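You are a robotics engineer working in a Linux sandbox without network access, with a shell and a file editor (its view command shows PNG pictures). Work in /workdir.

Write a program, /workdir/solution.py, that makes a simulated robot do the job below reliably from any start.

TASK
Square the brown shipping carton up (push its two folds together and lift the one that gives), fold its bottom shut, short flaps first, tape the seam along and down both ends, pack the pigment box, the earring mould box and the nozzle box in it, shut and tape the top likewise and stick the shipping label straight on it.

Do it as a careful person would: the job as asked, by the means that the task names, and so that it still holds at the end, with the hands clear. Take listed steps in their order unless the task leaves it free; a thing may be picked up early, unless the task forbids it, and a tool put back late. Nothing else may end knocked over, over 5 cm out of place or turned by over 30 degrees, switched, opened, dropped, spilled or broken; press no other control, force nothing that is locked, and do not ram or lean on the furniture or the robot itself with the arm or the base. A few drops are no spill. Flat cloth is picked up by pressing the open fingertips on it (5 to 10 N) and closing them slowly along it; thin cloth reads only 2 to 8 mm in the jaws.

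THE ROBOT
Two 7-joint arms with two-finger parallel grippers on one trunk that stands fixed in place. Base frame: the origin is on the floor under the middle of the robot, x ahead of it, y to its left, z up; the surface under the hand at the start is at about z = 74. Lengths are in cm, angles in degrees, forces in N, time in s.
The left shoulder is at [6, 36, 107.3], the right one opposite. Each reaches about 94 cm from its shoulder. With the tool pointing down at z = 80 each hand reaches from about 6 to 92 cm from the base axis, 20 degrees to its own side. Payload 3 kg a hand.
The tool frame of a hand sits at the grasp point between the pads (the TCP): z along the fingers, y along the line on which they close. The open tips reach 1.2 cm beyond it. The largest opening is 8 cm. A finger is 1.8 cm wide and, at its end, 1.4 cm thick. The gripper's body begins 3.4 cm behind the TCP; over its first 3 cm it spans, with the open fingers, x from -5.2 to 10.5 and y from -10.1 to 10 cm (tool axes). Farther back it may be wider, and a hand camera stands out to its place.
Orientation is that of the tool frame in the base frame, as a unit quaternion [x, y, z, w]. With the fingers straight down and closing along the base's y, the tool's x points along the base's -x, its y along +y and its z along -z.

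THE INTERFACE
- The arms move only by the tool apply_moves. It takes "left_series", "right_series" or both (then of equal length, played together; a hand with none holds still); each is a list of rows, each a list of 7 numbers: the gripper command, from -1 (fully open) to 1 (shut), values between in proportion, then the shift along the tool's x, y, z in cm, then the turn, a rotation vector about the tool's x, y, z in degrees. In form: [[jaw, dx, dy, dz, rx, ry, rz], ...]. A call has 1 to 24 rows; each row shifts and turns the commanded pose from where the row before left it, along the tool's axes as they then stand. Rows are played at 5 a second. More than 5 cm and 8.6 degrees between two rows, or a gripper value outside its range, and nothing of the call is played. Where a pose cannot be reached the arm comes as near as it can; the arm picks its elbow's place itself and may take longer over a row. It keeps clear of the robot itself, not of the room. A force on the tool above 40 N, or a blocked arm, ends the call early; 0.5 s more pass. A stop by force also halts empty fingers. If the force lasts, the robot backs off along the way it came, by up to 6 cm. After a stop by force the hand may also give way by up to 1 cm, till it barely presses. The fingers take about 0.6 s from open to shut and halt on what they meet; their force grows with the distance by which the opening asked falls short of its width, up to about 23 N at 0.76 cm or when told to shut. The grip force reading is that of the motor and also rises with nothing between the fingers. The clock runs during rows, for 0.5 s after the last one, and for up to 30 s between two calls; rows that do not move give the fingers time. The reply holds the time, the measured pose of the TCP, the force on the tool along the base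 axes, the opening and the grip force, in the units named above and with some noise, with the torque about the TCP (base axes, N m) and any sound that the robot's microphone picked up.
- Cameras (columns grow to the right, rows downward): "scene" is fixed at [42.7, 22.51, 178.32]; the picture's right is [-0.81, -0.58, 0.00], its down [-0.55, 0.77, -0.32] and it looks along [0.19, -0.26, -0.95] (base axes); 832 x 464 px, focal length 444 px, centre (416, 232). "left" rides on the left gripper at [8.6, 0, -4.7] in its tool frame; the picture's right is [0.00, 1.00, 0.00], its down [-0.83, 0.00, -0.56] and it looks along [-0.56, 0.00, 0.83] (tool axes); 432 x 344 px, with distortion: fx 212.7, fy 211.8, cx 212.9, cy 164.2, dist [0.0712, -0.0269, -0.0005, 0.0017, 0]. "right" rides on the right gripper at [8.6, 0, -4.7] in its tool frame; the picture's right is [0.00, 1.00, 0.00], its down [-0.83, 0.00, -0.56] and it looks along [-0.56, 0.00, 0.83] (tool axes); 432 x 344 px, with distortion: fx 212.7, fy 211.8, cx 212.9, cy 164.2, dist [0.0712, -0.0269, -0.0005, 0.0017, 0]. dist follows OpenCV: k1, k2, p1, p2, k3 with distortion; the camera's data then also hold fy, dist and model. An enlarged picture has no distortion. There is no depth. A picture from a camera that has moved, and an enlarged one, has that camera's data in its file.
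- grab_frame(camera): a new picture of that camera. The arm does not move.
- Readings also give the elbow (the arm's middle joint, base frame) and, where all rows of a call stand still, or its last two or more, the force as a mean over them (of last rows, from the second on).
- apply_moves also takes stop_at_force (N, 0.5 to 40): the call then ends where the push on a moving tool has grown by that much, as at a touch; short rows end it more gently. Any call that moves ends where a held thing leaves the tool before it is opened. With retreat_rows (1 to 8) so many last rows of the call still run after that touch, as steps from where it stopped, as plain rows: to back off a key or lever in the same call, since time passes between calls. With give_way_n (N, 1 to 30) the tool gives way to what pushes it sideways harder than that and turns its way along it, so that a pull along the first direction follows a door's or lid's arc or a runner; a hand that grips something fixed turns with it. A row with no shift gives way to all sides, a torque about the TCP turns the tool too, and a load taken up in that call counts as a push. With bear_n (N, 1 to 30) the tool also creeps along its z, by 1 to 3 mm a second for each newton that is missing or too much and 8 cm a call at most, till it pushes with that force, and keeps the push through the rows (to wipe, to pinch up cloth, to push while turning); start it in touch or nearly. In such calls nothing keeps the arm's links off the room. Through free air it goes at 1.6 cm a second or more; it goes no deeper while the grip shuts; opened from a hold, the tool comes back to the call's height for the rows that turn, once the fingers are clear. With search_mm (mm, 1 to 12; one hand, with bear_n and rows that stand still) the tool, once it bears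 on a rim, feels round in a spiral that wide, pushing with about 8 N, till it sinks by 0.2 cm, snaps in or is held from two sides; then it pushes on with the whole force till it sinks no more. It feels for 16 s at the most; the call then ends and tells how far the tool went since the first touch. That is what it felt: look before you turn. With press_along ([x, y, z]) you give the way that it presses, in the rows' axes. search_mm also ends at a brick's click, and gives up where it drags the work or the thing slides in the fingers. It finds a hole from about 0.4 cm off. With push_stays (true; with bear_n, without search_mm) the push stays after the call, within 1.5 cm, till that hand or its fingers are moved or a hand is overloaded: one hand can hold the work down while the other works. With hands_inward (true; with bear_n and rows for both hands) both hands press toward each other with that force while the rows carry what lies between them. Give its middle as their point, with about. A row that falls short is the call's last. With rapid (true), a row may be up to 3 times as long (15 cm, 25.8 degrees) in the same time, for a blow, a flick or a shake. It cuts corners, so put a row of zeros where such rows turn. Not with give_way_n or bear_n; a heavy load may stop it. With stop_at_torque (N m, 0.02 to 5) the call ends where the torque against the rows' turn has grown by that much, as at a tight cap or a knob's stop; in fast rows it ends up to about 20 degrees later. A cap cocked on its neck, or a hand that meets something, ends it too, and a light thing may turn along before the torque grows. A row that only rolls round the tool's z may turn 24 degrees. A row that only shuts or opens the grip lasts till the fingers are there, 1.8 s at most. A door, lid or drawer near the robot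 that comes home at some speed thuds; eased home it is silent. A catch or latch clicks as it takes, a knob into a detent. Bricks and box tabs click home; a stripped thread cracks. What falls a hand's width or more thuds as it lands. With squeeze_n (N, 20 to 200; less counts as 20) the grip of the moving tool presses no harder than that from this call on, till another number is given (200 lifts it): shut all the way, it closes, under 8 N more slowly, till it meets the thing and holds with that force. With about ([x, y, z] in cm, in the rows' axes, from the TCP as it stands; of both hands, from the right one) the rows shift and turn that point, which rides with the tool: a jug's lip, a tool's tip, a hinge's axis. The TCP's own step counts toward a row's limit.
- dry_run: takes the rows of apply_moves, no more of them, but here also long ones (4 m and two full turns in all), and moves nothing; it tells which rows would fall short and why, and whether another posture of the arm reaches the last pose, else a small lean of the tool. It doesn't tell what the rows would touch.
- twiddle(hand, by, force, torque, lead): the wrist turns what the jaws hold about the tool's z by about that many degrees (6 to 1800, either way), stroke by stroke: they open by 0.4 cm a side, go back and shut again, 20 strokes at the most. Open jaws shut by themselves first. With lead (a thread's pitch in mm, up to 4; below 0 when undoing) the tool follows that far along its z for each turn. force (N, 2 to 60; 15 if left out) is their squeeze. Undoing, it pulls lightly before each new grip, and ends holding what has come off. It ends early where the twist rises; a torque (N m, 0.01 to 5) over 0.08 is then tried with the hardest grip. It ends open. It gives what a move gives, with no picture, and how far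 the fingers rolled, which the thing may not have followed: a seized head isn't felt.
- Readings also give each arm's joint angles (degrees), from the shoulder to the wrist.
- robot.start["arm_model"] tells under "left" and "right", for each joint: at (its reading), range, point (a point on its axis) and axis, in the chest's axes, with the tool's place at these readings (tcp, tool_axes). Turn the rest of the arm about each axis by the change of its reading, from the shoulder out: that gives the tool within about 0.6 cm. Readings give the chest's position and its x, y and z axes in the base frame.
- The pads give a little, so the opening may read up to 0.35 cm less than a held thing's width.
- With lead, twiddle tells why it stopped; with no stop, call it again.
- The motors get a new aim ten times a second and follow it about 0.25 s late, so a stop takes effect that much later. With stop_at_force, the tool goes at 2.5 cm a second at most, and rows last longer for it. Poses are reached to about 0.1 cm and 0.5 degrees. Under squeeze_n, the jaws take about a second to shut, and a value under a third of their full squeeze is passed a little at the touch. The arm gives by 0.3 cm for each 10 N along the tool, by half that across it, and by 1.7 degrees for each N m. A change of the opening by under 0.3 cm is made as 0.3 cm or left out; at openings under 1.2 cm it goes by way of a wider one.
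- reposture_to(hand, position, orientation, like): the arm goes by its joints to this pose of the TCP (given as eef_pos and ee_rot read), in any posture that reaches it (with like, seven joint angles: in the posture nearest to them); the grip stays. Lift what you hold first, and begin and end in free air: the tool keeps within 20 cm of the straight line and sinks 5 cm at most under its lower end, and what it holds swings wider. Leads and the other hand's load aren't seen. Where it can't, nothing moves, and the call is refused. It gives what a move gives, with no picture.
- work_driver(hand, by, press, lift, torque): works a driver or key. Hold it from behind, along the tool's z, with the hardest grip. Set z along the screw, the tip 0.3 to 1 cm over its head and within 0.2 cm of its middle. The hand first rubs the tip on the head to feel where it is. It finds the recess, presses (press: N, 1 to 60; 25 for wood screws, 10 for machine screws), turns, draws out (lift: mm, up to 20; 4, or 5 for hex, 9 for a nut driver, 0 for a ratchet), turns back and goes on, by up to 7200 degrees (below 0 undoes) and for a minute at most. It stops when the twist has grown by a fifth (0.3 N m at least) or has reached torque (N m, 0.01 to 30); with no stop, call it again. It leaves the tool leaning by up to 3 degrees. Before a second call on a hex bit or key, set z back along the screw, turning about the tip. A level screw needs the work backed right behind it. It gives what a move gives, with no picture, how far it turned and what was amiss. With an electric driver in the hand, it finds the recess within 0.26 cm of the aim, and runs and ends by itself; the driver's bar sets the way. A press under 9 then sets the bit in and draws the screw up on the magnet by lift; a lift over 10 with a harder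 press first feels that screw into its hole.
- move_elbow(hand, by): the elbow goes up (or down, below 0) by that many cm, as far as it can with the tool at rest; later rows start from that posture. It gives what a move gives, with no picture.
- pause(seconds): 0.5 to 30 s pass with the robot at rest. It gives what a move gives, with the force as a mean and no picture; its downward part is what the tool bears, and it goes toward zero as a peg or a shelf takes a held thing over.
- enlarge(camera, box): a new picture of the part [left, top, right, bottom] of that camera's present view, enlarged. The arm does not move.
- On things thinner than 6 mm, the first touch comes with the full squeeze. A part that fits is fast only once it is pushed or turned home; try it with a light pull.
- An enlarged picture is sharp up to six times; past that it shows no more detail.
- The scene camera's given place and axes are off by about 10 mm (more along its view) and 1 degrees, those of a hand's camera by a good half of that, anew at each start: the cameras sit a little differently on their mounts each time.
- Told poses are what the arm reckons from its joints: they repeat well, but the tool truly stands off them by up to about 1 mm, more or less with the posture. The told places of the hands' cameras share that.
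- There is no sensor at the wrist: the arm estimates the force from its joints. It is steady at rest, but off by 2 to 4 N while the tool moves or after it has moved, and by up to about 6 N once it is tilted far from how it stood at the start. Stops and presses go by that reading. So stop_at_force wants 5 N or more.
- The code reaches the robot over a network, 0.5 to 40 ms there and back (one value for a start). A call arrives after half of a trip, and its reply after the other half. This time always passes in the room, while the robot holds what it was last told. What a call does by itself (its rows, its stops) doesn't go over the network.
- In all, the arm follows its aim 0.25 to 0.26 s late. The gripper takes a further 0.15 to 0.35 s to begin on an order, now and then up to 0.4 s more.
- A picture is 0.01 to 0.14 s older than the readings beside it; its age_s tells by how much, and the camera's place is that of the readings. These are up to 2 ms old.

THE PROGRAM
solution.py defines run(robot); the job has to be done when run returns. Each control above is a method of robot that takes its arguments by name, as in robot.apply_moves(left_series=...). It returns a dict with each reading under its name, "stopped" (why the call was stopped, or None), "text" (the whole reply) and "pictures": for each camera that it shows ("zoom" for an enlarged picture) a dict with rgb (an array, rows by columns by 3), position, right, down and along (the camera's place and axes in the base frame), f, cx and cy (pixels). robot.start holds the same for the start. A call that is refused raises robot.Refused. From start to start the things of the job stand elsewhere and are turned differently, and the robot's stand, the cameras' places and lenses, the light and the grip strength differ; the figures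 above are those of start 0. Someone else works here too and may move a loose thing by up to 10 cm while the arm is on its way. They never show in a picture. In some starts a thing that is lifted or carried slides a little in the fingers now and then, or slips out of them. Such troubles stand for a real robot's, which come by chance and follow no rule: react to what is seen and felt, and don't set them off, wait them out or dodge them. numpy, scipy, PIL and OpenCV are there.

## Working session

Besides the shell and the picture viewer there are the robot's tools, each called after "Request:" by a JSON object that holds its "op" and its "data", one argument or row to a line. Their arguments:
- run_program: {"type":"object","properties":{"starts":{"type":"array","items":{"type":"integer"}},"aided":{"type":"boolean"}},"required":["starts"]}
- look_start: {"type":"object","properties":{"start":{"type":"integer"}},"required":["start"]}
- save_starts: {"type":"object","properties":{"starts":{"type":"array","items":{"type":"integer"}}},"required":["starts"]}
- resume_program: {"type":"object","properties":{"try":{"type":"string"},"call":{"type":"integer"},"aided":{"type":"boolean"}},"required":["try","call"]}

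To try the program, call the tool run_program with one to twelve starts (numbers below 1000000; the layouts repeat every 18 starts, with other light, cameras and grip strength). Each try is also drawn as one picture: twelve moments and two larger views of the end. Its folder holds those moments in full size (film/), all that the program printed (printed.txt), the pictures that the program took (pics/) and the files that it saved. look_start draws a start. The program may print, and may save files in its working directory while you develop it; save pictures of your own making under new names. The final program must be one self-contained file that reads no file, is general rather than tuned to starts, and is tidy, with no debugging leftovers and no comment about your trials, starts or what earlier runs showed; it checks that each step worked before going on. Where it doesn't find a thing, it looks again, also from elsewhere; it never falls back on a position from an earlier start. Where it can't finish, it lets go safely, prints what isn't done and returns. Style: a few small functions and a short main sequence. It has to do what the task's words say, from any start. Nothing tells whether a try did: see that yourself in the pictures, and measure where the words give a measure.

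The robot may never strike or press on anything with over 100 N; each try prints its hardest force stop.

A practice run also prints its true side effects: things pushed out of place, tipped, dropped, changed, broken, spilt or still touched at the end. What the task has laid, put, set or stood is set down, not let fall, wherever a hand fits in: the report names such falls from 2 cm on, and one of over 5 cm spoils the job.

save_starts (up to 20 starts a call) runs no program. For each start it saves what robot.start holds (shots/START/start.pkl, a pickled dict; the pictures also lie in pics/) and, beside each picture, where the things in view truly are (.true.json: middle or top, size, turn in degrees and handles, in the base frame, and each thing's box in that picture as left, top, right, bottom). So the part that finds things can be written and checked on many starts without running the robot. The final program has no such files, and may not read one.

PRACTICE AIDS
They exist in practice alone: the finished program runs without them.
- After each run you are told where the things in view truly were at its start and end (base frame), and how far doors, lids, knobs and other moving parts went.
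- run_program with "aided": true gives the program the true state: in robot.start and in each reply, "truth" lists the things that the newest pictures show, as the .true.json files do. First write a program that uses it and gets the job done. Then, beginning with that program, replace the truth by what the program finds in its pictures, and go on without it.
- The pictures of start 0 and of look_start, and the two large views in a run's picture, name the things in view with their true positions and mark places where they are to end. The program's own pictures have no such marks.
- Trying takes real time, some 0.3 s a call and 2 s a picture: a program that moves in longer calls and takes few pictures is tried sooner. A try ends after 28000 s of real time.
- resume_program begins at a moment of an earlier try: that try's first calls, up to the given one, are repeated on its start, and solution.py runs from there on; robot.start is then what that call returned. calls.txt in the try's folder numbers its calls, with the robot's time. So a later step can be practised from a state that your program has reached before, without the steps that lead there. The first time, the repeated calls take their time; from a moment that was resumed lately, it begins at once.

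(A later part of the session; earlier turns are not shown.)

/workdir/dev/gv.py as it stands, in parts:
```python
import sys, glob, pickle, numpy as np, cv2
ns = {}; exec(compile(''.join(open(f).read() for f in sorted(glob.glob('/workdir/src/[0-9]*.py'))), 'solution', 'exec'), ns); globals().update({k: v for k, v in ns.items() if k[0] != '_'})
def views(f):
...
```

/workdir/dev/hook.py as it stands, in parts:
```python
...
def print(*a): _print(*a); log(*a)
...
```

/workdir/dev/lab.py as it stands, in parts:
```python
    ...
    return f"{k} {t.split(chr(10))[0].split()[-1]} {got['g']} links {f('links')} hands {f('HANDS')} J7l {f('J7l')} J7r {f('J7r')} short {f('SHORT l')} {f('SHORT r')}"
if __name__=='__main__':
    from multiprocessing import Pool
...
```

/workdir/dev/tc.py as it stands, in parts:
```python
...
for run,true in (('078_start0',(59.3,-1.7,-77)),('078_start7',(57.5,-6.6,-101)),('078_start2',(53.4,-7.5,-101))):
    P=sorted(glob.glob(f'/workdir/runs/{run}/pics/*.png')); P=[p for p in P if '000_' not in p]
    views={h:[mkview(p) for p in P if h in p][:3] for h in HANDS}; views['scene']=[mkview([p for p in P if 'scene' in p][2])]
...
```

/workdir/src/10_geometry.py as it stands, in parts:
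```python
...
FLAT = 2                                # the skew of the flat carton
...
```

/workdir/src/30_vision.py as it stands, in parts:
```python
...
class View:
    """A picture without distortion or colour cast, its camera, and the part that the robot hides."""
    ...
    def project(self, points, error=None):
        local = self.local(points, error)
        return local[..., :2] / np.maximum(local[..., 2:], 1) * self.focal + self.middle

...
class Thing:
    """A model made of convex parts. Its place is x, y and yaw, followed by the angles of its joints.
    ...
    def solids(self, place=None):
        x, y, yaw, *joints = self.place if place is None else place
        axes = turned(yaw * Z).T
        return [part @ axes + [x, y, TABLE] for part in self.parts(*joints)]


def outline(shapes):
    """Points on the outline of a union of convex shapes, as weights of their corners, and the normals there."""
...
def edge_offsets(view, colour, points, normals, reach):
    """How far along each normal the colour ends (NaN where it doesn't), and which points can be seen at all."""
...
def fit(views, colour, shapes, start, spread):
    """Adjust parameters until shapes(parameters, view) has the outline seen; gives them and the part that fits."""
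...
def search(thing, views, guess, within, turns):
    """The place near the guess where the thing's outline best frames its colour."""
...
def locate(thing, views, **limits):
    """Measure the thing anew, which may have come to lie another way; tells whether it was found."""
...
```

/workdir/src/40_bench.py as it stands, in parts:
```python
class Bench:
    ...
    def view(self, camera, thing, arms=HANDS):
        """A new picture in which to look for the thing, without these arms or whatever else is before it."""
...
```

Request:
{"op": "run_program", "data": {
  "starts": [108,109,110,111,112,113,114,115,116],
  "aided": true
}}

```text
start 108: the program ran to its end; ended at 202 s after 138 calls; force stops 0; side effects: none; picture: runs/112_start108/film.png
truly, at the start (base frame, cm): brown shipping carton middle [59.3, -1.7, 74.2], turned -77.0 degrees; pigment box middle [82.2, -18.4, 75.7], turned 136.0 degrees; brown shipping carton inside top [55.0, -2.7, 81.3], turned -77.0 degrees; earring mould box middle [79.6, -34.5, 75.5], turned -104.0 degrees; nozzle box middle [77.2, 0.9, 75.4], turned -175.0 degrees; shipping label middle [67.2, 40.7, 81.5], turned -118.0 degrees; brown shipping carton back bottom flap middle [54.0, -17.3, 75.1], turned to 0.0 degrees (shut 90.0, open 0.0); brown shipping carton back wall middle [62.4, -15.4, 75.1], turned to 178.0 degrees (shut 90.0, open 0.0); red tape gun middle [63.8, 21.2, 76.9], turned 4.0 degrees; brown shipping carton back top flap middle [70.8, -13.5, 75.1], turned to 0.0 degrees (shut 90.0, open 0.0); label feeder middle [70.3, 39.0, 77.7], turned -118.0 degrees; brown shipping carton left top flap middle [66.7, 3.0, 74.8], turned to 0.0 degrees (shut 90.0, open 0.0); brown shipping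 carton front bottom flap middle [50.9, -3.6, 74.2], turned to 0.0 degrees (shut 90.0, open 0.0); brown shipping carton left wall middle [58.7, 1.2, 74.8], turned to 2.0 degrees (shut 90.0, open 0.0); brown shipping carton left bottom flap middle [50.6, -0.6, 74.8], turned to 0.0 degrees (shut 90.0, open 0.0); brown shipping carton front top flap middle [67.8, 0.2, 74.2], turned to 0.0 degrees (shut 90.0, open 0.0)
truly, at the end (base frame, cm): pigment box middle [82.2, -18.4, 75.7], turned 136.0 degrees; brown shipping carton inside top [55.0, -2.7, 81.3], turned -77.0 degrees; earring mould box middle [79.6, -34.5, 75.5], turned -104.0 degrees; nozzle box middle [77.2, 0.9, 75.4], turned -175.0 degrees; shipping label middle [67.2, 40.7, 81.5], turned -118.0 degrees
truly, parts that move: brown shipping carton back bottom flap turns from 90 (shut) to 0 (open) degrees: 0 at the start, 0 to 0 on the way, 0 at the end; brown shipping carton back wall turns from 90 (shut) to 0 (open) degrees: 178 at the start, 178 to 178 on the way, 178 at the end; brown shipping carton back top flap turns from 90 (shut) to 0 (open) degrees: 0 at the start, 0 to 0 on the way, 0 at the end; brown shipping carton left top flap turns from 90 (shut) to 0 (open) degrees: 0 at the start, 0 to 0 on the way, 0 at the end; brown shipping carton front bottom flap turns from 90 (shut) to 0 (open) degrees: 0 at the start, 0 to 0 on the way, 0 at the end; brown shipping carton left wall turns from 90 (shut) to 0 (open) degrees: 2 at the start, 2 to 2 on the way, 2 at the end; brown shipping carton left bottom flap turns from 90 (shut) to 0 (open) degrees: 0 at the start, 0 to 0 on the way, 0 at the end; brown shipping carton front top flap turns from 90 (shut) to 0 (open) degrees: 0 at the start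, 0 to 0 on the way, 0 at the end
Trying to find the things: the views of the flat carton disagree
Trying to find the things: the views of the flat carton disagree
Trying to find the things: the views of the flat carton disagree
Trying to find the things: the views of the flat carton disagree
Trying to find the things: the views of the flat carton disagree
FAILED find the things

start 109: the program ran to its end; ended at 1230 s after 734 calls; force stops 2, the hardest at 40 N; side effects: pigment box was let fall 3 cm into its place; picture: runs/112_start109/film.png
truly, at the start (base frame, cm): brown shipping carton middle [35.9, -17.2, 74.2], turned -73.0 degrees; pigment box middle [60.6, -15.7, 75.7], turned -90.0 degrees; brown shipping carton inside top [31.6, -18.5, 81.3], turned -73.0 degrees; earring mould box middle [62.2, -27.9, 75.5], turned -140.0 degrees; nozzle box middle [56.8, -7.1, 75.4], turned -175.0 degrees; shipping label middle [39.1, 32.7, 81.5], turned -78.0 degrees; red tape gun middle [44.1, 11.6, 76.9], turned -4.0 degrees; brown shipping carton back top flap middle [48.3, -27.9, 75.1], turned to 0.0 degrees (shut 90.0, open 0.0); brown shipping carton back wall middle [40.1, -30.5, 75.1], turned to 178.0 degrees (shut 90.0, open 0.0); brown shipping carton back bottom flap middle [31.8, -33.1, 75.1], turned to 0.0 degrees (shut 90.0, open 0.0); brown shipping carton left top flap middle [42.8, -11.8, 74.8], turned to 0.0 degrees (shut 90.0, open 0.0); brown shipping carton front top flap middle [44.1, -14.6, 74.2], turned to 0.0 degrees (shut 90.0, open 0.0); label feeder middle [42.6, 33.5, 77.7], turned -78.0 degrees; brown shipping carton left wall middle [35.0, -14.3, 74.8], turned to 2.0 degrees (shut 90.0, open 0.0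); leaflet middle [79.0, -15.9, 87.3], turned -91.0 degrees; brown shipping carton front bottom flap middle [27.6, -19.8, 74.2], turned to 0.0 degrees (shut 90.0, open 0.0)
truly, at the end (base frame, cm): brown shipping carton middle [53.1, -8.8, 79.2], turned 18.0 degrees; shipping label middle [56.7, -11.6, 84.5], turned 108.0 degrees; label feeder middle [42.6, 33.5, 77.7], turned -78.0 degrees
truly, parts that move: brown shipping carton back top flap turns from 90 (shut) to 0 (open) degrees: 0 at the start, -95.9 to 91 on the way, 90.2 at the end; brown shipping carton back wall turns from 90 (shut) to 0 (open) degrees: 178 at the start, 45 to 178 on the way, 90.2 at the end; brown shipping carton back bottom flap turns from 90 (shut) to 0 (open) degrees: 0 at the start, -95.9 to 90.9 on the way, 90 at the end; brown shipping carton left top flap turns from 90 (shut) to 0 (open) degrees: 0 at the start, 0 to 109.3 on the way, 89.9 at the end; brown shipping carton front top flap turns from 90 (shut) to 0 (open) degrees: 0 at the start, -95.6 to 90.3 on the way, 90.3 at the end; brown shipping carton left wall turns from 90 (shut) to 0 (open) degrees: 2 at the start, 2 to 135 on the way, 89.8 at the end; brown shipping carton front bottom flap turns from 90 (shut) to 0 (open) degrees: 0 at the start, -96.4 to 90.3 on the way, 90 at the end; brown shipping carton left bottom flap turns from 90 (shut) to 0 (open) degrees: 0 at the start, 0 to 110.6 on the way, 89.7 at the end
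Trying to pack the nozzle box: the nozzle box is not in the fingers
Trying to fold the long top flaps: a move was stopped: stopped in row 13 (right hand): the force on the tool passed its limit at 40 N (the readings are from after the stop); the commanded pose is now the measured one
Trying to fold the long top flaps: a move was stopped: stopped in row 7 (right hand): the force on the tool passed its limit at 40 N (the readings are from after the stop); the commanded pose is now the measured one
Trying to tape the top: a move was stopped: stopped in row 5 (right hand): the held thing left the tool; the commanded pose is now the measured one
FINISHED 729

start 110: the program ran to its end; ended at 1009 s after 603 calls; force stops 0; side effects: none; picture: runs/112_start110/film.png
truly, at the start (base frame, cm): brown shipping carton middle [53.4, -7.5, 74.2], turned -101.0 degrees; pigment box middle [73.8, -23.8, 75.7], turned 79.0 degrees; brown shipping carton inside top [49.0, -6.6, 81.3], turned -101.0 degrees; earring mould box middle [62.1, -42.8, 75.5], turned 155.0 degrees; nozzle box middle [72.6, -8.6, 75.4], turned 115.0 degrees; shipping label middle [57.3, 35.4, 81.5], turned -102.0 degrees; red tape gun middle [60.6, 17.7, 76.9], turned -5.0 degrees; brown shipping carton back wall middle [50.6, -21.2, 75.1], turned to 178.0 degrees (shut 90.0, open 0.0); brown shipping carton back top flap middle [59.0, -22.9, 75.1], turned to 0.0 degrees (shut 90.0, open 0.0); brown shipping carton back bottom flap middle [42.1, -19.5, 75.1], turned to 0.0 degrees (shut 90.0, open 0.0); label feeder middle [60.8, 34.7, 77.7], turned -102.0 degrees; brown shipping carton left wall middle [54.0, -4.5, 74.8], turned to 2.0 degrees (shut 90.0, open 0.0);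 brown shipping carton left top flap middle [62.0, -6.1, 74.8], turned to 0.0 degrees (shut 90.0, open 0.0); brown shipping carton front top flap middle [61.8, -9.2, 74.2], turned to 0.0 degrees (shut 90.0, open 0.0); brown shipping carton left bottom flap middle [45.9, -2.9, 74.8], turned to 0.0 degrees (shut 90.0, open 0.0); brown shipping carton front bottom flap middle [44.9, -5.7, 74.2], turned to 0.0 degrees (shut 90.0, open 0.0)
truly, at the end (base frame, cm): brown shipping carton middle [56.5, -9.7, 79.2], turned 22.0 degrees; shipping label middle [55.0, -14.2, 84.5], turned -69.0 degrees
truly, parts that move: brown shipping carton back wall turns from 90 (shut) to 0 (open) degrees: 178 at the start, 45 to 178 on the way, 90.1 at the end; brown shipping carton back top flap turns from 90 (shut) to 0 (open) degrees: 0 at the start, -94.1 to 90.9 on the way, 90.2 at the end; brown shipping carton back bottom flap turns from 90 (shut) to 0 (open) degrees: 0 at the start, -95 to 90.7 on the way, 90 at the end; brown shipping carton left wall turns from 90 (shut) to 0 (open) degrees: 2 at the start, 2 to 135 on the way, 89.9 at the end; brown shipping carton left top flap turns from 90 (shut) to 0 (open) degrees: 0 at the start, 0 to 110.8 on the way, 89.9 at the end; brown shipping carton front top flap turns from 90 (shut) to 0 (open) degrees: 0 at the start, -94.8 to 90.3 on the way, 90.3 at the end; brown shipping carton left bottom flap turns from 90 (shut) to 0 (open) degrees: 0 at the start, 0 to 110.3 on the way, 89.7 at the end; brown shipping carton front bottom flap turns from 90 (shut) to 0 (open) degrees: 0 at the start, -94.1 to 90.3 on the way, 90 at the end
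FINISHED 599

start 111: the program ran to its end; ended at 1010 s after 591 calls; force stops 0; side effects: pigment box was let fall 3 cm into its place; earring mould box was let fall 4 cm into its place; picture: runs/112_start111/film.png
truly, at the start (base frame, cm): brown shipping carton middle [64.0, -23.4, 74.2], turned -89.0 degrees; pigment box middle [70.0, -4.1, 75.7], turned -62.0 degrees; brown shipping carton inside top [59.5, -23.5, 81.3], turned -89.0 degrees; earring mould box middle [82.7, -19.2, 75.5], turned -104.0 degrees; nozzle box middle [81.4, -3.9, 75.4], turned 135.0 degrees; shipping label middle [67.3, 27.7, 81.5], turned -85.0 degrees; label feeder middle [70.8, 27.9, 77.7], turned -85.0 degrees; red tape gun middle [68.9, 10.8, 76.9], turned -7.0 degrees; brown shipping carton back bottom flap middle [55.6, -37.6, 75.1], turned to 0.0 degrees (shut 90.0, open 0.0); brown shipping carton front bottom flap middle [55.3, -23.6, 74.2], turned to 0.0 degrees (shut 90.0, open 0.0); brown shipping carton back wall middle [64.2, -37.4, 75.1], turned to 178.0 degrees (shut 90.0, open 0.0); brown shipping carton left bottom flap middle [55.7, -20.6, 74.8], turned to 0.0 degrees (shut 90.0, open 0.0); brown shipping carton left wall middle [63.9, -20.4, 74.8], turned to 2.0 degrees (shut 90.0, open 0.0); brown shipping carton back top flap middle [72.9, -37.3, 75.1], turned to 0.0 degrees (shut 90.0, open 0.0); brown shipping carton front top flap middle [72.6, -23.3, 74.2], turned to 0.0 degrees (shut 90.0, open 0.0); brown shipping carton left top flap middle [72.2, -20.3, 74.8], turned to 0.0 degrees (shut 90.0, open 0.0)
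truly, at the end (base frame, cm): brown shipping carton middle [60.0, -9.4, 79.2], turned 11.0 degrees; shipping label middle [57.5, -13.3, 84.5], turned -78.0 degrees
truly, parts that move: brown shipping carton back bottom flap turns from 90 (shut) to 0 (open) degrees: 0 at the start, -95.6 to 90.8 on the way, 90 at the end; brown shipping carton front bottom flap turns from 90 (shut) to 0 (open) degrees: 0 at the start, -94.5 to 90.3 on the way, 90 at the end; brown shipping carton back wall turns from 90 (shut) to 0 (open) degrees: 178 at the start, 45 to 178 on the way, 90.1 at the end; brown shipping carton left bottom flap turns from 90 (shut) to 0 (open) degrees: 0 at the start, 0 to 111.4 on the way, 89.7 at the end; brown shipping carton left wall turns from 90 (shut) to 0 (open) degrees: 2 at the start, 2 to 135 on the way, 89.9 at the end; brown shipping carton back top flap turns from 90 (shut) to 0 (open) degrees: 0 at the start, -94.6 to 91 on the way, 90.2 at the end; brown shipping carton front top flap turns from 90 (shut) to 0 (open) degrees: 0 at the start, -94.2 to 90.3 on the way, 90.2 at the end; brown shipping carton left top flap turns from 90 (shut) to 0 (open) degrees: 0 at the start, 0 to 109.9 on the way, 89.9 at the end
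FINISHED 587

start 112: the program ran to its end; ended at 969 s after 588 calls; force stops 0; side effects: pigment box was let fall 2 cm into its place; earring mould box was let fall 4 cm into its place; picture: runs/112_start112/film.png
truly, at the start (base frame, cm): brown shipping carton middle [58.5, -15.3, 74.2], turned -77.0 degrees; pigment box middle [83.0, -12.2, 75.7], turned 79.0 degrees; brown shipping carton inside top [54.2, -16.3, 81.3], turned -77.0 degrees; earring mould box middle [85.4, -32.0, 75.5], turned -9.0 degrees; nozzle box middle [79.3, -2.0, 75.4], turned -169.0 degrees; shipping label middle [66.6, 38.1, 81.5], turned -64.0 degrees; brown shipping carton back bottom flap middle [53.1, -30.8, 75.1], turned to 0.0 degrees (shut 90.0, open 0.0); brown shipping carton front bottom flap middle [50.1, -17.2, 74.2], turned to 0.0 degrees (shut 90.0, open 0.0); brown shipping carton left bottom flap middle [49.8, -14.2, 74.8], turned to 0.0 degrees (shut 90.0, open 0.0); brown shipping carton back wall middle [61.6, -29.0, 75.1], turned to 178.0 degrees (shut 90.0, open 0.0); red tape gun middle [68.0, 17.7, 76.9], turned -4.0 degrees; brown shipping carton left wall middle [57.9, -12.4, 74.8], turned to 2.0 degrees (shut 90.0, open 0.0); brown shipping carton left top flap middle [65.9, -10.6, 74.8], turned to 0.0 degrees (shut 90.0, open 0.0); brown shipping carton back top flap middle [70.0, -27.1, 75.1], turned to 0.0 degrees (shut 90.0, open 0.0); brown shipping carton front top flap middle [67.0, -13.4, 74.2], turned to 0.0 degrees (shut 90.0, open 0.0)
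truly, at the end (base frame, cm): brown shipping carton middle [57.6, -9.6, 79.2], turned 10.0 degrees; shipping label middle [55.6, -13.7, 84.5], turned -79.0 degrees
truly, parts that move: brown shipping carton back bottom flap turns from 90 (shut) to 0 (open) degrees: 0 at the start, -94.5 to 90.3 on the way, 90 at the end; brown shipping carton front bottom flap turns from 90 (shut) to 0 (open) degrees: 0 at the start, -94.2 to 90.3 on the way, 90 at the end; brown shipping carton left bottom flap turns from 90 (shut) to 0 (open) degrees: 0 at the start, 0 to 110 on the way, 89.7 at the end; brown shipping carton back wall turns from 90 (shut) to 0 (open) degrees: 178 at the start, 45 to 178 on the way, 90.2 at the end; brown shipping carton left wall turns from 90 (shut) to 0 (open) degrees: 2 at the start, 2 to 135 on the way, 89.8 at the end; brown shipping carton left top flap turns from 90 (shut) to 0 (open) degrees: 0 at the start, 0 to 109.3 on the way, 89.9 at the end; brown shipping carton back top flap turns from 90 (shut) to 0 (open) degrees: 0 at the start, -94.2 to 90.9 on the way, 90.2 at the end; brown shipping carton front top flap turns from 90 (shut) to 0 (open) degrees: 0 at the start, -94.3 to 90.3 on the way, 90.2 at the end
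FINISHED 584

start 113: the program ran to its end; ended at 1020 s after 622 calls; force stops 0; side effects: pigment box was let fall 3 cm into its place; earring mould box was let fall 3 cm into its place; picture: runs/112_start113/film.png
truly, at the start (base frame, cm): brown shipping carton middle [61.3, -16.0, 74.2], turned -76.0 degrees; pigment box middle [81.1, -18.5, 75.7], turned 82.0 degrees; brown shipping carton inside top [57.0, -17.0, 81.3], turned -76.0 degrees; earring mould box middle [82.5, -31.9, 75.5], turned -84.0 degrees; nozzle box middle [86.0, -8.7, 75.4], turned -24.0 degrees; shipping label middle [68.2, 28.3, 81.5], turned -77.0 degrees; brown shipping carton back bottom flap middle [56.2, -31.6, 75.1], turned to 0.0 degrees (shut 90.0, open 0.0); brown shipping carton front bottom flap middle [52.9, -18.0, 74.2], turned to 0.0 degrees (shut 90.0, open 0.0); red tape gun middle [73.7, 10.9, 76.9], turned -7.0 degrees; brown shipping carton left bottom flap middle [52.6, -15.0, 74.8], turned to 0.0 degrees (shut 90.0, open 0.0); brown shipping carton back wall middle [64.6, -29.6, 75.1], turned to 178.0 degrees (shut 90.0, open 0.0); label feeder middle [71.7, 29.1, 77.7], turned -77.0 degrees; brown shipping carton left wall middle [60.6, -13.1, 74.8], turned to 2.0 degrees (shut 90.0, open 0.0); brown shipping carton left top flap middle [68.6, -11.1, 74.8], turned to 0.0 degrees (shut 90.0, open 0.0); brown shipping carton back top flap middle [73.0, -27.6, 75.1], turned to 0.0 degrees (shut 90.0, open 0.0); brown shipping carton front top flap middle [69.7, -14.0, 74.2], turned to 0.0 degrees (shut 90.0, open 0.0)
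truly, at the end (base frame, cm): brown shipping carton middle [58.8, -10.3, 79.2], turned 10.0 degrees; shipping label middle [56.8, -14.2, 84.5], turned -81.0 degrees
truly, parts that move: brown shipping carton back bottom flap turns from 90 (shut) to 0 (open) degrees: 0 at the start, -96.1 to 90.9 on the way, 90 at the end; brown shipping carton front bottom flap turns from 90 (shut) to 0 (open) degrees: 0 at the start, -94.6 to 90.3 on the way, 90 at the end; brown shipping carton left bottom flap turns from 90 (shut) to 0 (open) degrees: 0 at the start, 0 to 109.2 on the way, 89.7 at the end; brown shipping carton back wall turns from 90 (shut) to 0 (open) degrees: 178 at the start, 45 to 178 on the way, 90.1 at the end; brown shipping carton left wall turns from 90 (shut) to 0 (open) degrees: 2 at the start, 2 to 135 on the way, 89.9 at the end; brown shipping carton left top flap turns from 90 (shut) to 0 (open) degrees: 0 at the start, -0.2 to 109.5 on the way, 89.9 at the end; brown shipping carton back top flap turns from 90 (shut) to 0 (open) degrees: 0 at the start, -94.8 to 90.3 on the way, 90.2 at the end; brown shipping carton front top flap turns from 90 (shut) to 0 (open) degrees: 0 at the start, -94.4 to 90.3 on the way, 90.3 at the end
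FINISHED 618

start 114: the program ran to its end; ended at 1005 s after 572 calls; force stops 0; side effects: pigment box was let fall 4 cm into its place; picture: runs/112_start114/film.png
truly, at the start (base frame, cm): brown shipping carton middle [67.1, -24.5, 74.2], turned -100.0 degrees; pigment box middle [92.9, -16.8, 75.7], turned 113.0 degrees; brown shipping carton inside top [62.7, -23.7, 81.3], turned -100.0 degrees; earring mould box middle [82.7, -47.7, 75.5], turned 158.0 degrees; nozzle box middle [89.2, -30.9, 75.4], turned 94.0 degrees; shipping label middle [73.4, 26.5, 81.5], turned -77.0 degrees; brown shipping carton right bottom flap middle [56.1, -39.9, 74.4], turned to -0.0 degrees (shut 90.0, open 0.0); brown shipping carton back bottom flap middle [56.2, -36.8, 75.1], turned to 0.0 degrees (shut 90.0, open 0.0); brown shipping carton back wall middle [64.7, -38.3, 75.1], turned to 178.0 degrees (shut 90.0, open 0.0); brown shipping carton back top flap middle [73.2, -39.8, 75.1], turned to 0.0 degrees (shut 90.0, open 0.0); brown shipping carton front bottom flap middle [58.6, -23.0, 74.2], turned to 0.0 degrees (shut 90.0, open 0.0); brown shipping carton left bottom flap middle [59.5, -20.1, 74.8], turned to 0.0 degrees (shut 90.0, open 0.0); brown shipping carton left wall middle [67.6, -21.5, 74.8], turned to 2.0 degrees (shut 90.0, open 0.0)
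truly, at the end (base frame, cm): brown shipping carton middle [61.3, -12.7, 79.2], turned 13.0 degrees; shipping label middle [59.3, -16.8, 84.5], turned -78.0 degrees
truly, parts that move: brown shipping carton right bottom flap turns from 90 (shut) to 0 (open) degrees: -0 at the start, -0 to 110.4 on the way, 89.7 at the end; brown shipping carton back bottom flap turns from 90 (shut) to 0 (open) degrees: 0 at the start, -95.6 to 90.9 on the way, 90 at the end; brown shipping carton back wall turns from 90 (shut) to 0 (open) degrees: 178 at the start, 45 to 178 on the way, 90.1 at the end; brown shipping carton back top flap turns from 90 (shut) to 0 (open) degrees: 0 at the start, -94.6 to 90.9 on the way, 90.2 at the end; brown shipping carton front bottom flap turns from 90 (shut) to 0 (open) degrees: 0 at the start, -94.9 to 90.3 on the way, 90 at the end; brown shipping carton left bottom flap turns from 90 (shut) to 0 (open) degrees: 0 at the start, 0 to 110.6 on the way, 89.7 at the end; brown shipping carton left wall turns from 90 (shut) to 0 (open) degrees: 2 at the start, 2 to 135 on the way, 89.9 at the end; brown shipping carton left top flap turns from 90 (shut) to 0 (open) degrees: 0 at the start, -0.2 to 109.8 on the way, 89.9 at the end
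FINISHED 568

start 115: the program ran to its end; ended at 953 s after 571 calls; force stops 0; side effects: pigment box was let fall 3 cm into its place; earring mould box was let fall 4 cm into its place; picture: runs/112_start115/film.png
truly, at the start (base frame, cm): brown shipping carton middle [57.5, -6.6, 74.2], turned -101.0 degrees; pigment box middle [75.8, -23.2, 75.7], turned -108.0 degrees; brown shipping carton inside top [53.1, -5.8, 81.3], turned -101.0 degrees; earring mould box middle [78.5, 4.5, 75.5], turned 92.0 degrees; nozzle box middle [71.0, 7.0, 75.4], turned 94.0 degrees; shipping label middle [53.4, 37.3, 81.5], turned -53.0 degrees; label feeder middle [56.2, 39.5, 77.7], turned -53.0 degrees; red tape gun middle [60.4, 18.7, 76.9], turned 1.0 degrees; brown shipping carton back wall middle [54.8, -20.4, 75.1], turned to 178.0 degrees (shut 90.0, open 0.0); brown shipping carton back top flap middle [63.3, -22.0, 75.1], turned to 0.0 degrees (shut 90.0, open 0.0); brown shipping carton back bottom flap middle [46.4, -18.7, 75.1], turned to 0.0 degrees (shut 90.0, open 0.0); brown shipping carton front top flap middle [66.0, -8.3, 74.2], turned to 0.0 degrees (shut 90.0, open 0.0); brown shipping carton left wall middle [58.1, -3.7, 74.8], turned to 2.0 degrees (shut 90.0, open 0.0); brown shipping carton left top flap middle [66.2, -5.3, 74.8], turned to 0.0 degrees (shut 90.0, open 0.0); brown shipping carton front bottom flap middle [49.0, -5.0, 74.2], turned to 0.0 degrees (shut 90.0, open 0.0); brown shipping carton left bottom flap middle [50.0, -2.1, 74.8], turned to 0.0 degrees (shut 90.0, open 0.0)
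truly, at the end (base frame, cm): brown shipping carton middle [56.4, -9.4, 79.2], turned 22.0 degrees; shipping label middle [54.9, -13.8, 84.5], turned -68.0 degrees; label feeder middle [56.2, 39.5, 77.7], turned -53.0 degrees
truly, parts that move: brown shipping carton back wall turns from 90 (shut) to 0 (open) degrees: 178 at the start, 45 to 178 on the way, 90.1 at the end; brown shipping carton back top flap turns from 90 (shut) to 0 (open) degrees: 0 at the start, -94.6 to 91 on the way, 90.2 at the end; brown shipping carton back bottom flap turns from 90 (shut) to 0 (open) degrees: 0 at the start, -94.9 to 90.3 on the way, 90 at the end; brown shipping carton front top flap turns from 90 (shut) to 0 (open) degrees: 0 at the start, -94.7 to 90.3 on the way, 90.3 at the end; brown shipping carton left wall turns from 90 (shut) to 0 (open) degrees: 2 at the start, 2 to 135 on the way, 89.9 at the end; brown shipping carton left top flap turns from 90 (shut) to 0 (open) degrees: 0 at the start, -0.2 to 110 on the way, 89.9 at the end; brown shipping carton front bottom flap turns from 90 (shut) to 0 (open) degrees: 0 at the start, -94.2 to 90.3 on the way, 90 at the end; brown shipping carton left bottom flap turns from 90 (shut) to 0 (open) degrees: 0 at the start, 0 to 110 on the way, 89.7 at the end
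FINISHED 567

start 116: the program ran to its end; ended at 963 s after 574 calls; force stops 0; side effects: earring mould box was let fall 3 cm into its place; picture: runs/112_start116/film.png
truly, at the start (base frame, cm): brown shipping carton middle [55.5, -12.9, 74.2], turned -75.0 degrees; pigment box middle [78.2, -14.3, 75.7], turned 167.0 degrees; brown shipping carton inside top [51.2, -14.0, 81.3], turned -75.0 degrees; earring mould box middle [79.1, -26.1, 75.5], turned 27.0 degrees; nozzle box middle [77.2, -4.6, 75.4], turned 70.0 degrees; shipping label middle [55.2, 27.7, 81.5], turned -58.0 degrees; brown shipping carton back bottom flap middle [50.8, -28.6, 75.1], turned to 0.0 degrees (shut 90.0, open 0.0); brown shipping carton front bottom flap middle [47.1, -15.1, 74.2], turned to 0.0 degrees (shut 90.0, open 0.0); brown shipping carton left bottom flap middle [46.7, -12.1, 74.8], turned to 0.0 degrees (shut 90.0, open 0.0); brown shipping carton back wall middle [59.1, -26.4, 75.1], turned to 178.0 degrees (shut 90.0, open 0.0); label feeder middle [58.2, 29.6, 77.7], turned -58.0 degrees; brown shipping carton left wall middle [54.7, -10.0, 74.8], turned to 2.0 degrees (shut 90.0, open 0.0); red tape gun middle [61.5, 11.3, 76.9], turned 4.0 degrees; brown shipping carton back top flap middle [67.5, -24.1, 75.1], turned to 0.0 degrees (shut 90.0, open 0.0); brown shipping carton front top flap middle [63.8, -10.6, 74.2], turned to 0.0 degrees (shut 90.0, open 0.0); brown shipping carton left top flap middle [62.6, -7.8, 74.8], turned to 0.0 degrees (shut 90.0, open 0.0)
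truly, at the end (base frame, cm): brown shipping carton middle [55.4, -11.7, 79.2], turned 23.0 degrees; shipping label middle [54.1, -15.9, 84.5], turned -67.0 degrees; brown shipping carton left top flap middle [52.1, -20.8, 83.9], turned to 89.9 degrees (shut 90.0, open 0.0); brown shipping carton left wall middle [48.8, -22.2, 79.2], turned to 89.9 degrees (shut 90.0, open 0.0)
truly, parts that move: brown shipping carton back bottom flap turns from 90 (shut) to 0 (open) degrees: 0 at the start, -94.4 to 90.7 on the way, 90 at the end; brown shipping carton front bottom flap turns from 90 (shut) to 0 (open) degrees: 0 at the start, -95.1 to 90.3 on the way, 90 at the end; brown shipping carton left bottom flap turns from 90 (shut) to 0 (open) degrees: 0 at the start, 0 to 110.4 on the way, 89.7 at the end; brown shipping carton back wall turns from 90 (shut) to 0 (open) degrees: 178 at the start, 45 to 178 on the way, 90.1 at the end; brown shipping carton left wall turns from 90 (shut) to 0 (open) degrees: 2 at the start, 2 to 135 on the way, 89.9 at the end; brown shipping carton back top flap turns from 90 (shut) to 0 (open) degrees: 0 at the start, -94.9 to 90.9 on the way, 90.2 at the end; brown shipping carton front top flap turns from 90 (shut) to 0 (open) degrees: 0 at the start, -94.5 to 90.3 on the way, 90.3 at the end; brown shipping carton left top flap turns from 90 (shut) to 0 (open) degrees: 0 at the start, 0 to 110.2 on the way, 89.9 at the end
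FINISHED 570
```

```bash
cd /workdir; python3 dev/sum.py 112 | cut -c1-200 | grep -v "^carton\|FINISHED\|== 23"; head -8 runs/112_start108/log.txt; ls runs/112_start108/pics | head -24 | tr '\n' ' '; cd runs/112_start108; python3 -c "
import cv2,numpy as np,glob
f=sorted(glob.glob('pics/*.png'))
ims=[cv2.imread(x) for x in f[:14]]
h=[i for i in ims if i.shape[1]==432][:8][-6:]; s=[i for i in ims if i.shape[1]!=432][0]
cv2.imwrite('/tmp/a.jpg', np.vstack([np.hstack(h[:3]),np.hstack(h[3:6]), np.hstack([s,s*0])[:,:1296]]))"
```

```text
##### 112_start108
== 0 find the things call 0 t 0
Trying to find the things: the views of the flat carton disagree
  L3 tape gu q0.98 [63 20  5] err [-1.07 -1.54  0.97]
  L4 carton q1.00 [ 59  -3 -77   5] err [-0.75 -1.79  0.26] BW=178
Trying to find the things: the views of the flat carton disagree
  L5 tape gu q1.00 [63 20  5] err [-1.06 -1.54  0.96]
  L6 carton q1.00 [ 59  -3 -77   5] err [-0.75 -1.79  0.26] BW=178
Trying to find the things: the views of the flat carton disagree
  L7 tape gu q1.00 [63 20  5] err [-1.06 -1.54  0.98]
  L8 carton q1.00 [ 59  -3 -77   5] err [-0.74 -1.79  0.26] BW=178
Trying to find the things: the views of the flat carton disagree
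  L9 tape gu q1.00 [63 20  5] err [-1.06 -1.54  0.95]
  L10 carton q1.00 [ 59  -3 -77   5] err [-0.75 -1.79  0.27] BW=178
Trying to find the things: the views of the flat carton disagree
FAILED find the things
##### 112_start109
== 12 pack the pigment box call 313 t 519
  L39 pigment q0.24 [ 61 -16 -90] err [ 0.23 -0.12  0.07]
== 14 pack the nozzle box call 385 t 632
Trying to pack the nozzle box: the nozzle box is not in the fingers
== 18 fold the long top flaps call 489 t 807
   . 498 fold_long_flaps:990 r[0 2 6] stopped in row 13 (right hand): the force on the tool passed its limit at 40 N 
Trying to fold the long top flaps: a move was stopped: stopped in row 13 (right hand): the force on the tool passed its limit at 40 N 
   . 519 push:979 l[-1  1  5] r[-1  2  5] stopped in row 7 (right hand): the force on the tool passed its limit at 40 N 
Trying to fold the long top flaps: a move was stopped: stopped in row 7 (right hand): the force on the tool passed its limit at 40 N 
   . 540 fold_long_flaps:990 l[-2 15 14] r[ 1 -7 18]
== 19 tape the top call 551 t 911
   . 577 rise:281  stopped in row 5 (right hand): the held thing left the tool
Trying to tape the top: a move was stopped: stopped in row 5 (right hand): the held thing left the tool
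##### 112_start110
== 8 tape the bottom call 162 t 262
   . 226 lay_gun_down:1123  heard: thud stopped in row 21 (right hand): the held thing left the tool
== 12 pack the pigment box call 290 t 484
  L38 pigment q0.00 [ 74 -24  78] err [ 0.31  0.09 -0.94]
##### 112_start111
== 10 turn it over call 241 t 409
   . 250 flip:825 l[-5  6 -4] r[  4 -16  11]
== 12 pack the pigment box call 278 t 467
  L35 pigment q0.67 [ 71  -5 -64] err [ 0.62 -0.56 -2.43]
##### 112_start112
== 0 find the things call 0 t 0
  L1 tape gu q0.99 [69 17 -4] err
  L4 label f q0.74 [70 40 25] err
##### 112_start113
##### 112_start114
== 0 find the things call 0 t 0
  L1 tape gu q1.00 [79  7  5] err
== 12 pack the pigment box call 263 t 439
   . 291 reach_for:1273 l[ 1 -4 -2] r[1 0 5]
   . 301 reach_for:1273 r[ 4 -1  2]
== 13 pack the earring mould box call 319 t 543
   . 329 reach_for:1273 r[2 1 4]
##### 112_start115
== 12 pack the pigment box call 278 t 456
  L35 pigment q0.16 [ 76 -23  73] err [-0.03 -0.29  0.51]
##### 112_start116
== 0 find the things call 0 t 0
  L1 tape gu q0.98 [63 20  5] err [-1.06 -1.54  0.94] 
  L2 carton q1.00 [ 59  -3 -77   5] err [-0.74 -1.79  0.25] BW=178
Trying to find the things: the views of the flat carton disagree
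  L3 tape gu q0.98 [63 20  5] err [-1.07 -1.54  0.97] 
  L4 carton q1.00 [ 59  -3 -77   5] err [-0.75 -1.79  0.26] BW=178
Trying to find the things: the views of the flat carton disagree
  L5 tape gu q1.00 [63 20  5] err [-1.06 -1.54  0.96] 
000_left.json 000_left.png 000_right.json 000_right.png 000_scene.json 000_scene.png 006_scene.json 006_scene.png 007_scene.json 007_scene.png 009_left.json 009_left.png 013_left.json 013_left.png 017_left.json 017_left.png 024_right.json 024_right.png 027_right.json 027_right.png 031_right.json 031_right.png 036_scene.json 036_scene.png 
```

View /tmp/a.jpg

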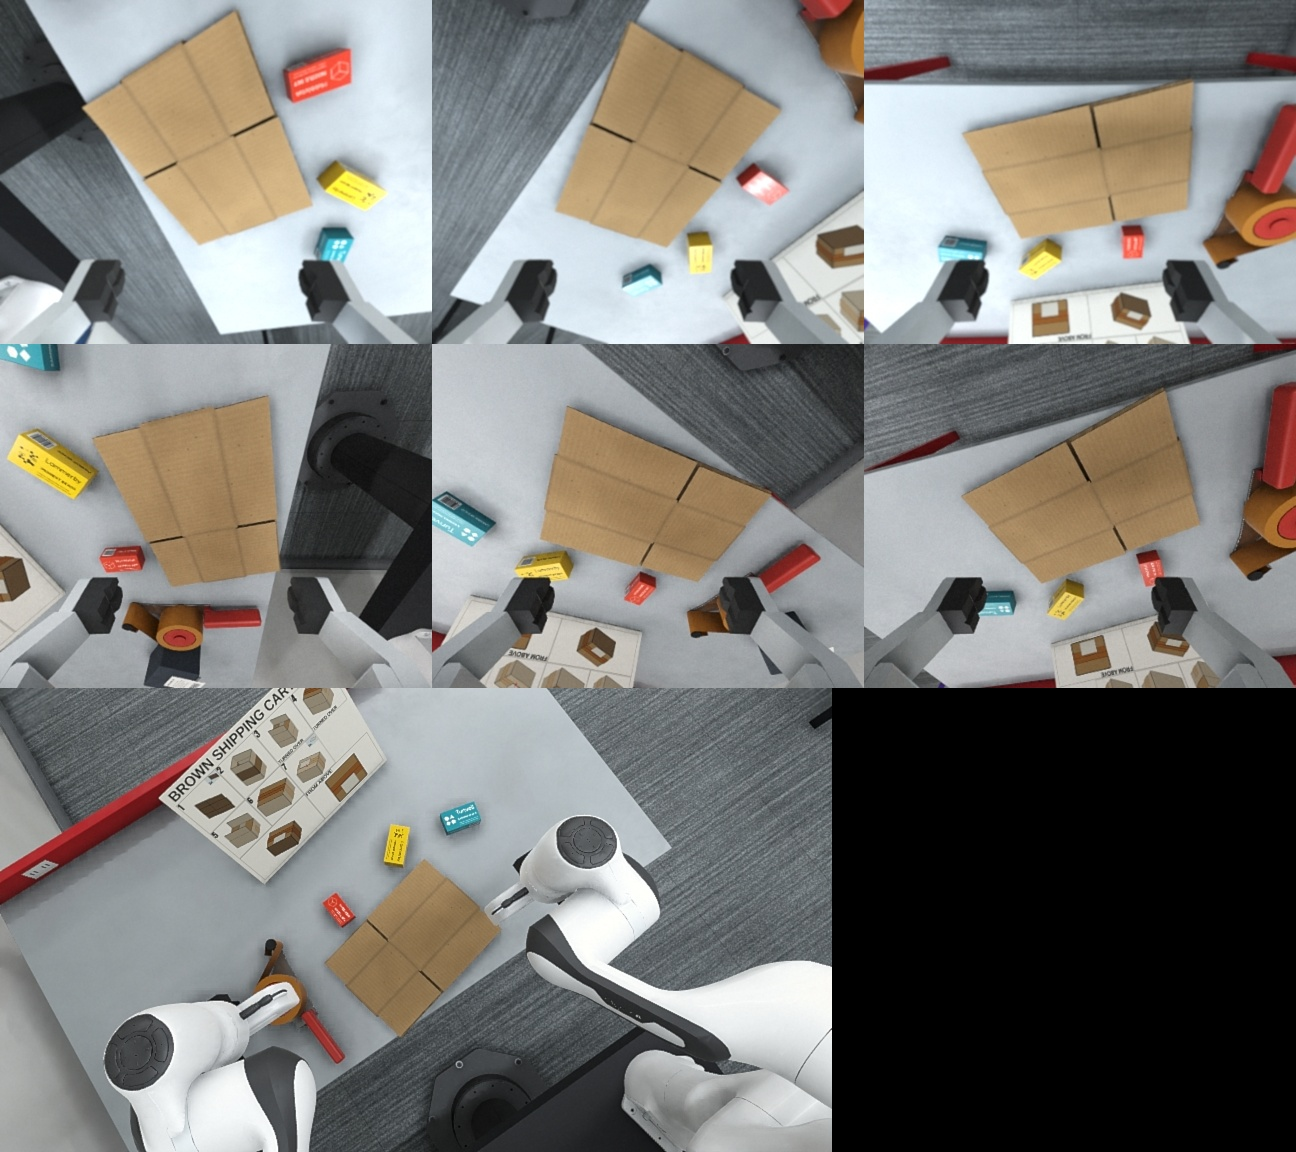

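```bash
cd /workdir && cat runs/112_start108/pics/009_left.json | head -c 700; echo; cat > dev/cal.py <<'E'
import sys, glob, json, cv2, numpy as np
src=''.join(open(f).read() for f in sorted(glob.glob('/workdir/src/[0-9]*.py'))); exec(src)
np.set_printoptions(precision=2, suppress=True, linewidth=200)
def pic(f):
    d=json.load(open(f[:-4]+'.json')); d['rgb']=cv2.imread(f)[...,::-1]; return d
def load(run):
    fs=sorted(glob.glob(f'/workdir/runs/{run}/pics/*.png'))[3:]
    views={}; whites={}
    for cam,n in (('left',3),('right',3),('scene',1)):
        views[cam]=[]
        for f in [f for f in fs if cam in f][:n]:
            p=pic(f); sp=[np.zeros((0,3)),np.zeros(0)]
            v=View(p,np.zeros(6),whites.get(cam),sp); whites.setdefault(cam,v.white); views[cam].append(v)
    return views
if __name__=='__main__':
    views=load(sys.argv[1]); c=Thing('carton','card',lying_carton,(58,0,-90,FLAT))
    locate(c,views['scene'],within=55,turns=range(-88,89,8)); c.place[3]=FLAT; print(c.place)
    c.place=search(c,views['left']+views['right'],c.place,13,range(-42,43,3)); print(c.place)
    first={v:3+6*n for n,cam in enumerate(views) for v in views[cam]}
    def shapes(values,view): return [view.project(s,values[first[view]:][:6]) for s in c.solids([*values[:3],*c.place[3:]])]
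    v,q=fit(first,'card',shapes,np.r_[c.place[:3],np.zeros(18)],[3,3,5]+[1]*12+[2]*6); print(v,q)
    ims=[]
    for w in first:
        d=shapes(v,w); W,N=outline(d); P=W@np.vstack(d); o,vis=edge_offsets(w,'card',P,N,3); o=o[vis]
        hsv=cv2.cvtColor(w.rgb,cv2.COLOR_RGB2HSV); m=np.int32(P.mean(0))
        print(w.white, len(o), 'nan',np.isnan(o).sum(), 'mean %.2f sd %.2f'%(np.nanmean(o),np.nanstd(o)), np.median(hsv[m[1]-9:m[1]+9,m[0]-9:m[0]+9].reshape(-1,3),0))
        ims.append(np.nan_to_num(w.tints['card'],nan=.3)[:344,:432]*255)
    cv2.imwrite('/tmp/a.jpg',np.vstack([np.hstack(ims[:3]),np.hstack(ims[3:6])]))
E
python3 dev/cal.py 112_start108
```

```text
{"position": [65.55, 8.5, 105.35], "right": [0.9642, -0.2653, 0.0004], "down": [-0.2248, -0.8163, 0.5322], "along": [-0.1408, -0.5132, -0.8466], "f": 212.7, "cx": 212.9, "cy": 164.2, "fy": 211.8, "dist": [0.0712, -0.0269, -0.0005, 0.0017, 0], "model": "radial", "age_s": 0.048}
[ 58.56  -3.49 -76.76   2.  ]
[ 59.56  -1.99 -76.76   2.  ]
[ 59.5   -1.68 -77.11   0.     0.     0.     0.     0.     0.     0.25   0.12  -0.45  -0.23   0.11  -0.16  -0.17   0.04   0.46  -0.15  -0.94   0.52] 0.5320271288620949
[0.8  0.69 0.5 ] 225 nan 225 mean nan sd nan [31.86  0.04  0.9 ]
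[0.72 0.61 0.45] 231 nan 231 mean nan sd nan [41.13  0.05  0.87]
[0.75 0.64 0.47] 165 nan 165 mean nan sd nan [38.31  0.06  0.83]
[0.71 0.73 0.74] 195 nan 0 mean 0.18 sd 0.37 [32.3   0.45  0.92]
[0.73 0.75 0.75] 161 nan 0 mean -0.05 sd 0.32 [31.57  0.46  0.82]
[0.71 0.73 0.72] 166 nan 0 mean -0.13 sd 0.29 [31.8   0.46  0.76]
[0.71 0.73 0.73] 184 nan 0 mean 0.01 sd 0.27 [32.94  0.44  0.91]/workdir/dev/cal.py:26: RuntimeWarning: Mean of empty slice
  print(w.white, len(o), 'nan',np.isnan(o).sum(), 'mean %.2f sd %.2f'%(np.nanmean(o),np.nanstd(o)), np.median(hsv[m[1]-9:m[1]+9,m[0]-9:m[0]+9].reshape(-1,3),0))
numpy/lib/_nanfunctions_impl.py:2015: RuntimeWarning: Degrees of freedom <= 0 for slice.
  var = nanvar(a, axis=axis, dtype=dtype, out=out, ddof=ddof,
[ WARN:0@3.015] global loadsave.cpp:1063 imwrite_ Unsupported depth image for selected encoder is fallbacked to CV_8U.
```

Request:
{"op": "save_starts", "data": {
  "starts": [200,201,202,203,204,205,206,207,208,209,210,211,212,213,214,215,216,217,218,219]
}}

```text
shots/200: start.pkl, pics/000_scene.true.json, pics/000_right.true.json, pics/000_left.true.json
shots/201: start.pkl, pics/000_scene.true.json, pics/000_right.true.json, pics/000_left.true.json
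shots/202: start.pkl, pics/000_scene.true.json, pics/000_right.true.json, pics/000_left.true.json
shots/203: start.pkl, pics/000_scene.true.json, pics/000_right.true.json, pics/000_left.true.json
shots/204: start.pkl, pics/000_scene.true.json, pics/000_right.true.json, pics/000_left.true.json
shots/205: start.pkl, pics/000_scene.true.json, pics/000_right.true.json, pics/000_left.true.json
shots/206: start.pkl, pics/000_scene.true.json, pics/000_right.true.json, pics/000_left.true.json
shots/207: start.pkl, pics/000_scene.true.json, pics/000_right.true.json, pics/000_left.true.json
shots/208: start.pkl, pics/000_scene.true.json, pics/000_right.true.json, pics/000_left.true.json
shots/209: start.pkl, pics/000_scene.true.json, pics/000_right.true.json, pics/000_left.true.json
shots/210: start.pkl, pics/000_scene.true.json, pics/000_right.true.json, pics/000_left.true.json
shots/211: start.pkl, pics/000_scene.true.json, pics/000_right.true.json, pics/000_left.true.json
shots/212: start.pkl, pics/000_scene.true.json, pics/000_right.true.json, pics/000_left.true.json
shots/213: start.pkl, pics/000_scene.true.json, pics/000_right.true.json, pics/000_left.true.json
shots/214: start.pkl, pics/000_scene.true.json, pics/000_right.true.json, pics/000_left.true.json
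shots/215: start.pkl, pics/000_scene.true.json, pics/000_right.true.json, pics/000_left.true.json
shots/216: start.pkl, pics/000_scene.true.json, pics/000_right.true.json, pics/000_left.true.json
shots/217: start.pkl, pics/000_scene.true.json, pics/000_right.true.json, pics/000_left.true.json
shots/218: start.pkl, pics/000_scene.true.json, pics/000_right.true.json, pics/000_left.true.json
shots/219: start.pkl, pics/000_scene.true.json, pics/000_right.true.json, pics/000_left.true.json
```

```bash
cd /workdir && ls shots | sort -n | tr '\n' ' '; ls dev; python3 - <<'E'
import json,glob,numpy as np
seen=set()
for f in sorted(glob.glob('runs/*/state01.json'))[::-1]:
    s=json.load(open(f)); k=f.split('_start')[1].split('/')[0]
    if k in seen or 'whites' not in s: continue
    seen.add(k); print(k, *[np.round(v,2) for v in s['whites'].values()])
E
```

```text
0 1 2 3 4 5 6 7 8 9 10 11 12 13 14 15 16 17 200 201 202 203 204 205 206 207 208 209 210 211 212 213 214 215 216 217 218 219 W.pkl
arms2.py
c1.py
cal.py
e1.py
e10.py
e11.py
e12.py
e13.py
e14.py
e15.py
e16.py
e17.py
e18.py
e19.py
e2.py
e20.py
e21.py
e22.py
e23.py
e24.py
e25.py
e3.py
e4.py
e5.py
e6.py
e7.py
e8.py
e9.py
ed.py
f1.py
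fake.py
from.sh
g1.py
ghost.py
gs.py
gunlib.py
gv.py
gv2.py
hook.py
ikstudy.py
kin.py
l1.py
lab.py
lay2.py
layouts.py
lays.py
lib.py
log.txt
mk.sh
mont.py
off.py
p1.py
picks.py
plan.py
s1.py
s2.py
s3.py
st2.py
st3.py
st4.py
st5.py
step.py
steps.py
sum.py
t1.py
tc.py
tc2.py
tc3.py
tc4.py
tf.py
tg.py
tg2.py
tk.py
tl.py
tl2.py
tl3.py
tl4.py
tl5.py
tl6.py
tl7.py
tl8.py
tp.py
tq.py
tr.py
tv.py
tv2.py
tv3.py
tv4.py
tw.py
tw2.py
tw3.py
tw4.py
v1.py
vt.py
wall.py
x1.py
x2.py
xrun.sh
y1.py
y2.py
y3.py
y4.py
y5.py
z1.py
116 [0.72 0.73 0.73] [0.71 0.72 0.73] [0.78 0.81 0.83]
115 [0.6  0.6  0.56] [0.71 0.75 0.73] [0.71 0.73 0.74]
114 [0.65 0.65 0.64] [0.65 0.69 0.72] [0.67 0.7  0.71]
113 [0.65 0.63 0.6 ] [0.75 0.77 0.75] [0.74 0.79 0.8 ]
112 [0.68 0.71 0.73] [0.72 0.73 0.74] [0.67 0.7  0.72]
111 [0.57 0.59 0.59] [0.67 0.7  0.72] [0.61 0.66 0.68]
110 [0.57 0.56 0.55] [0.59 0.61 0.6 ] [0.55 0.59 0.6 ]
109 [0.64 0.67 0.69] [0.69 0.75 0.78] [0.79 0.78 0.77]
9 [0.62 0.64 0.65] [0.65 0.67 0.69] [0.67 0.65 0.63]
16 [0.54 0.56 0.55] [0.57 0.6  0.57] [0.68 0.69 0.68]
15 [0.65 0.66 0.63] [0.63 0.65 0.62] [0.55 0.57 0.55]
14 [0.74 0.77 0.76] [0.75 0.8  0.79] [0.6  0.67 0.69]
11 [0.64 0.69 0.71] [0.54 0.56 0.57] [0.62 0.68 0.7 ]
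8 [0.6  0.61 0.59] [0.64 0.67 0.69] [0.55 0.58 0.6 ]
6 [0.63 0.64 0.66] [0.62 0.65 0.67] [0.63 0.65 0.66]
13 [0.61 0.62 0.59] [0.49 0.51 0.5 ] [0.5  0.54 0.54]
12 [0.67 0.68 0.68] [0.73 0.73 0.73] [0.72 0.73 0.72]
7 [0.73 0.73 0.68] [0.68 0.69 0.67] [0.64 0.64 0.62]
3 [0.58 0.61 0.62] [0.59 0.61 0.64] [0.6  0.63 0.66]
17 [0.63 0.64 0.64] [0.64 0.65 0.65] [0.57 0.58 0.58]
10 [0.56 0.57 0.56] [0.67 0.67 0.64] [0.59 0.61 0.61]
1 [0.72 0.74 0.73] [0.82 0.77 0.74] [0.72 0.74 0.74]
5 [0.65 0.67 0.65] [0.6  0.63 0.59] [0.75 0.79 0.79]
0 [0.63 0.65 0.65] [0.68 0.7  0.69] [0.89 0.68 0.57]
2 [0.55 0.58 0.62] [0.57 0.59 0.61] [0.57 0.6  0.63]
```

Request:
{"op": "save_starts", "data": {
  "starts": [220,221,222,223,224,225,226,227,228,229,230,231,232,233,234,235,236,237,238,108]
}}

```text
shots/220: start.pkl, pics/000_scene.true.json, pics/000_right.true.json, pics/000_left.true.json
shots/221: start.pkl, pics/000_scene.true.json, pics/000_right.true.json, pics/000_left.true.json
shots/222: start.pkl, pics/000_scene.true.json, pics/000_right.true.json, pics/000_left.true.json
shots/223: start.pkl, pics/000_scene.true.json, pics/000_right.true.json, pics/000_left.true.json
shots/224: start.pkl, pics/000_scene.true.json, pics/000_right.true.json, pics/000_left.true.json
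shots/225: start.pkl, pics/000_scene.true.json, pics/000_right.true.json, pics/000_left.true.json
shots/226: start.pkl, pics/000_scene.true.json, pics/000_right.true.json, pics/000_left.true.json
shots/227: start.pkl, pics/000_scene.true.json, pics/000_right.true.json, pics/000_left.true.json
shots/228: start.pkl, pics/000_scene.true.json, pics/000_right.true.json, pics/000_left.true.json
shots/229: start.pkl, pics/000_scene.true.json, pics/000_right.true.json, pics/000_left.true.json
shots/230: start.pkl, pics/000_scene.true.json, pics/000_right.true.json, pics/000_left.true.json
shots/231: start.pkl, pics/000_scene.true.json, pics/000_right.true.json, pics/000_left.true.json
shots/232: start.pkl, pics/000_scene.true.json, pics/000_right.true.json, pics/000_left.true.json
shots/233: start.pkl, pics/000_scene.true.json, pics/000_right.true.json, pics/000_left.true.json
shots/234: start.pkl, pics/000_scene.true.json, pics/000_right.true.json, pics/000_left.true.json
shots/235: start.pkl, pics/000_scene.true.json, pics/000_right.true.json, pics/000_left.true.json
shots/236: start.pkl, pics/000_scene.true.json, pics/000_right.true.json, pics/000_left.true.json
shots/237: start.pkl, pics/000_scene.true.json, pics/000_right.true.json, pics/000_left.true.json
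shots/238: start.pkl, pics/000_scene.true.json, pics/000_right.true.json, pics/000_left.true.json
shots/108: start.pkl, pics/000_scene.true.json, pics/000_right.true.json, pics/000_left.true.json
```

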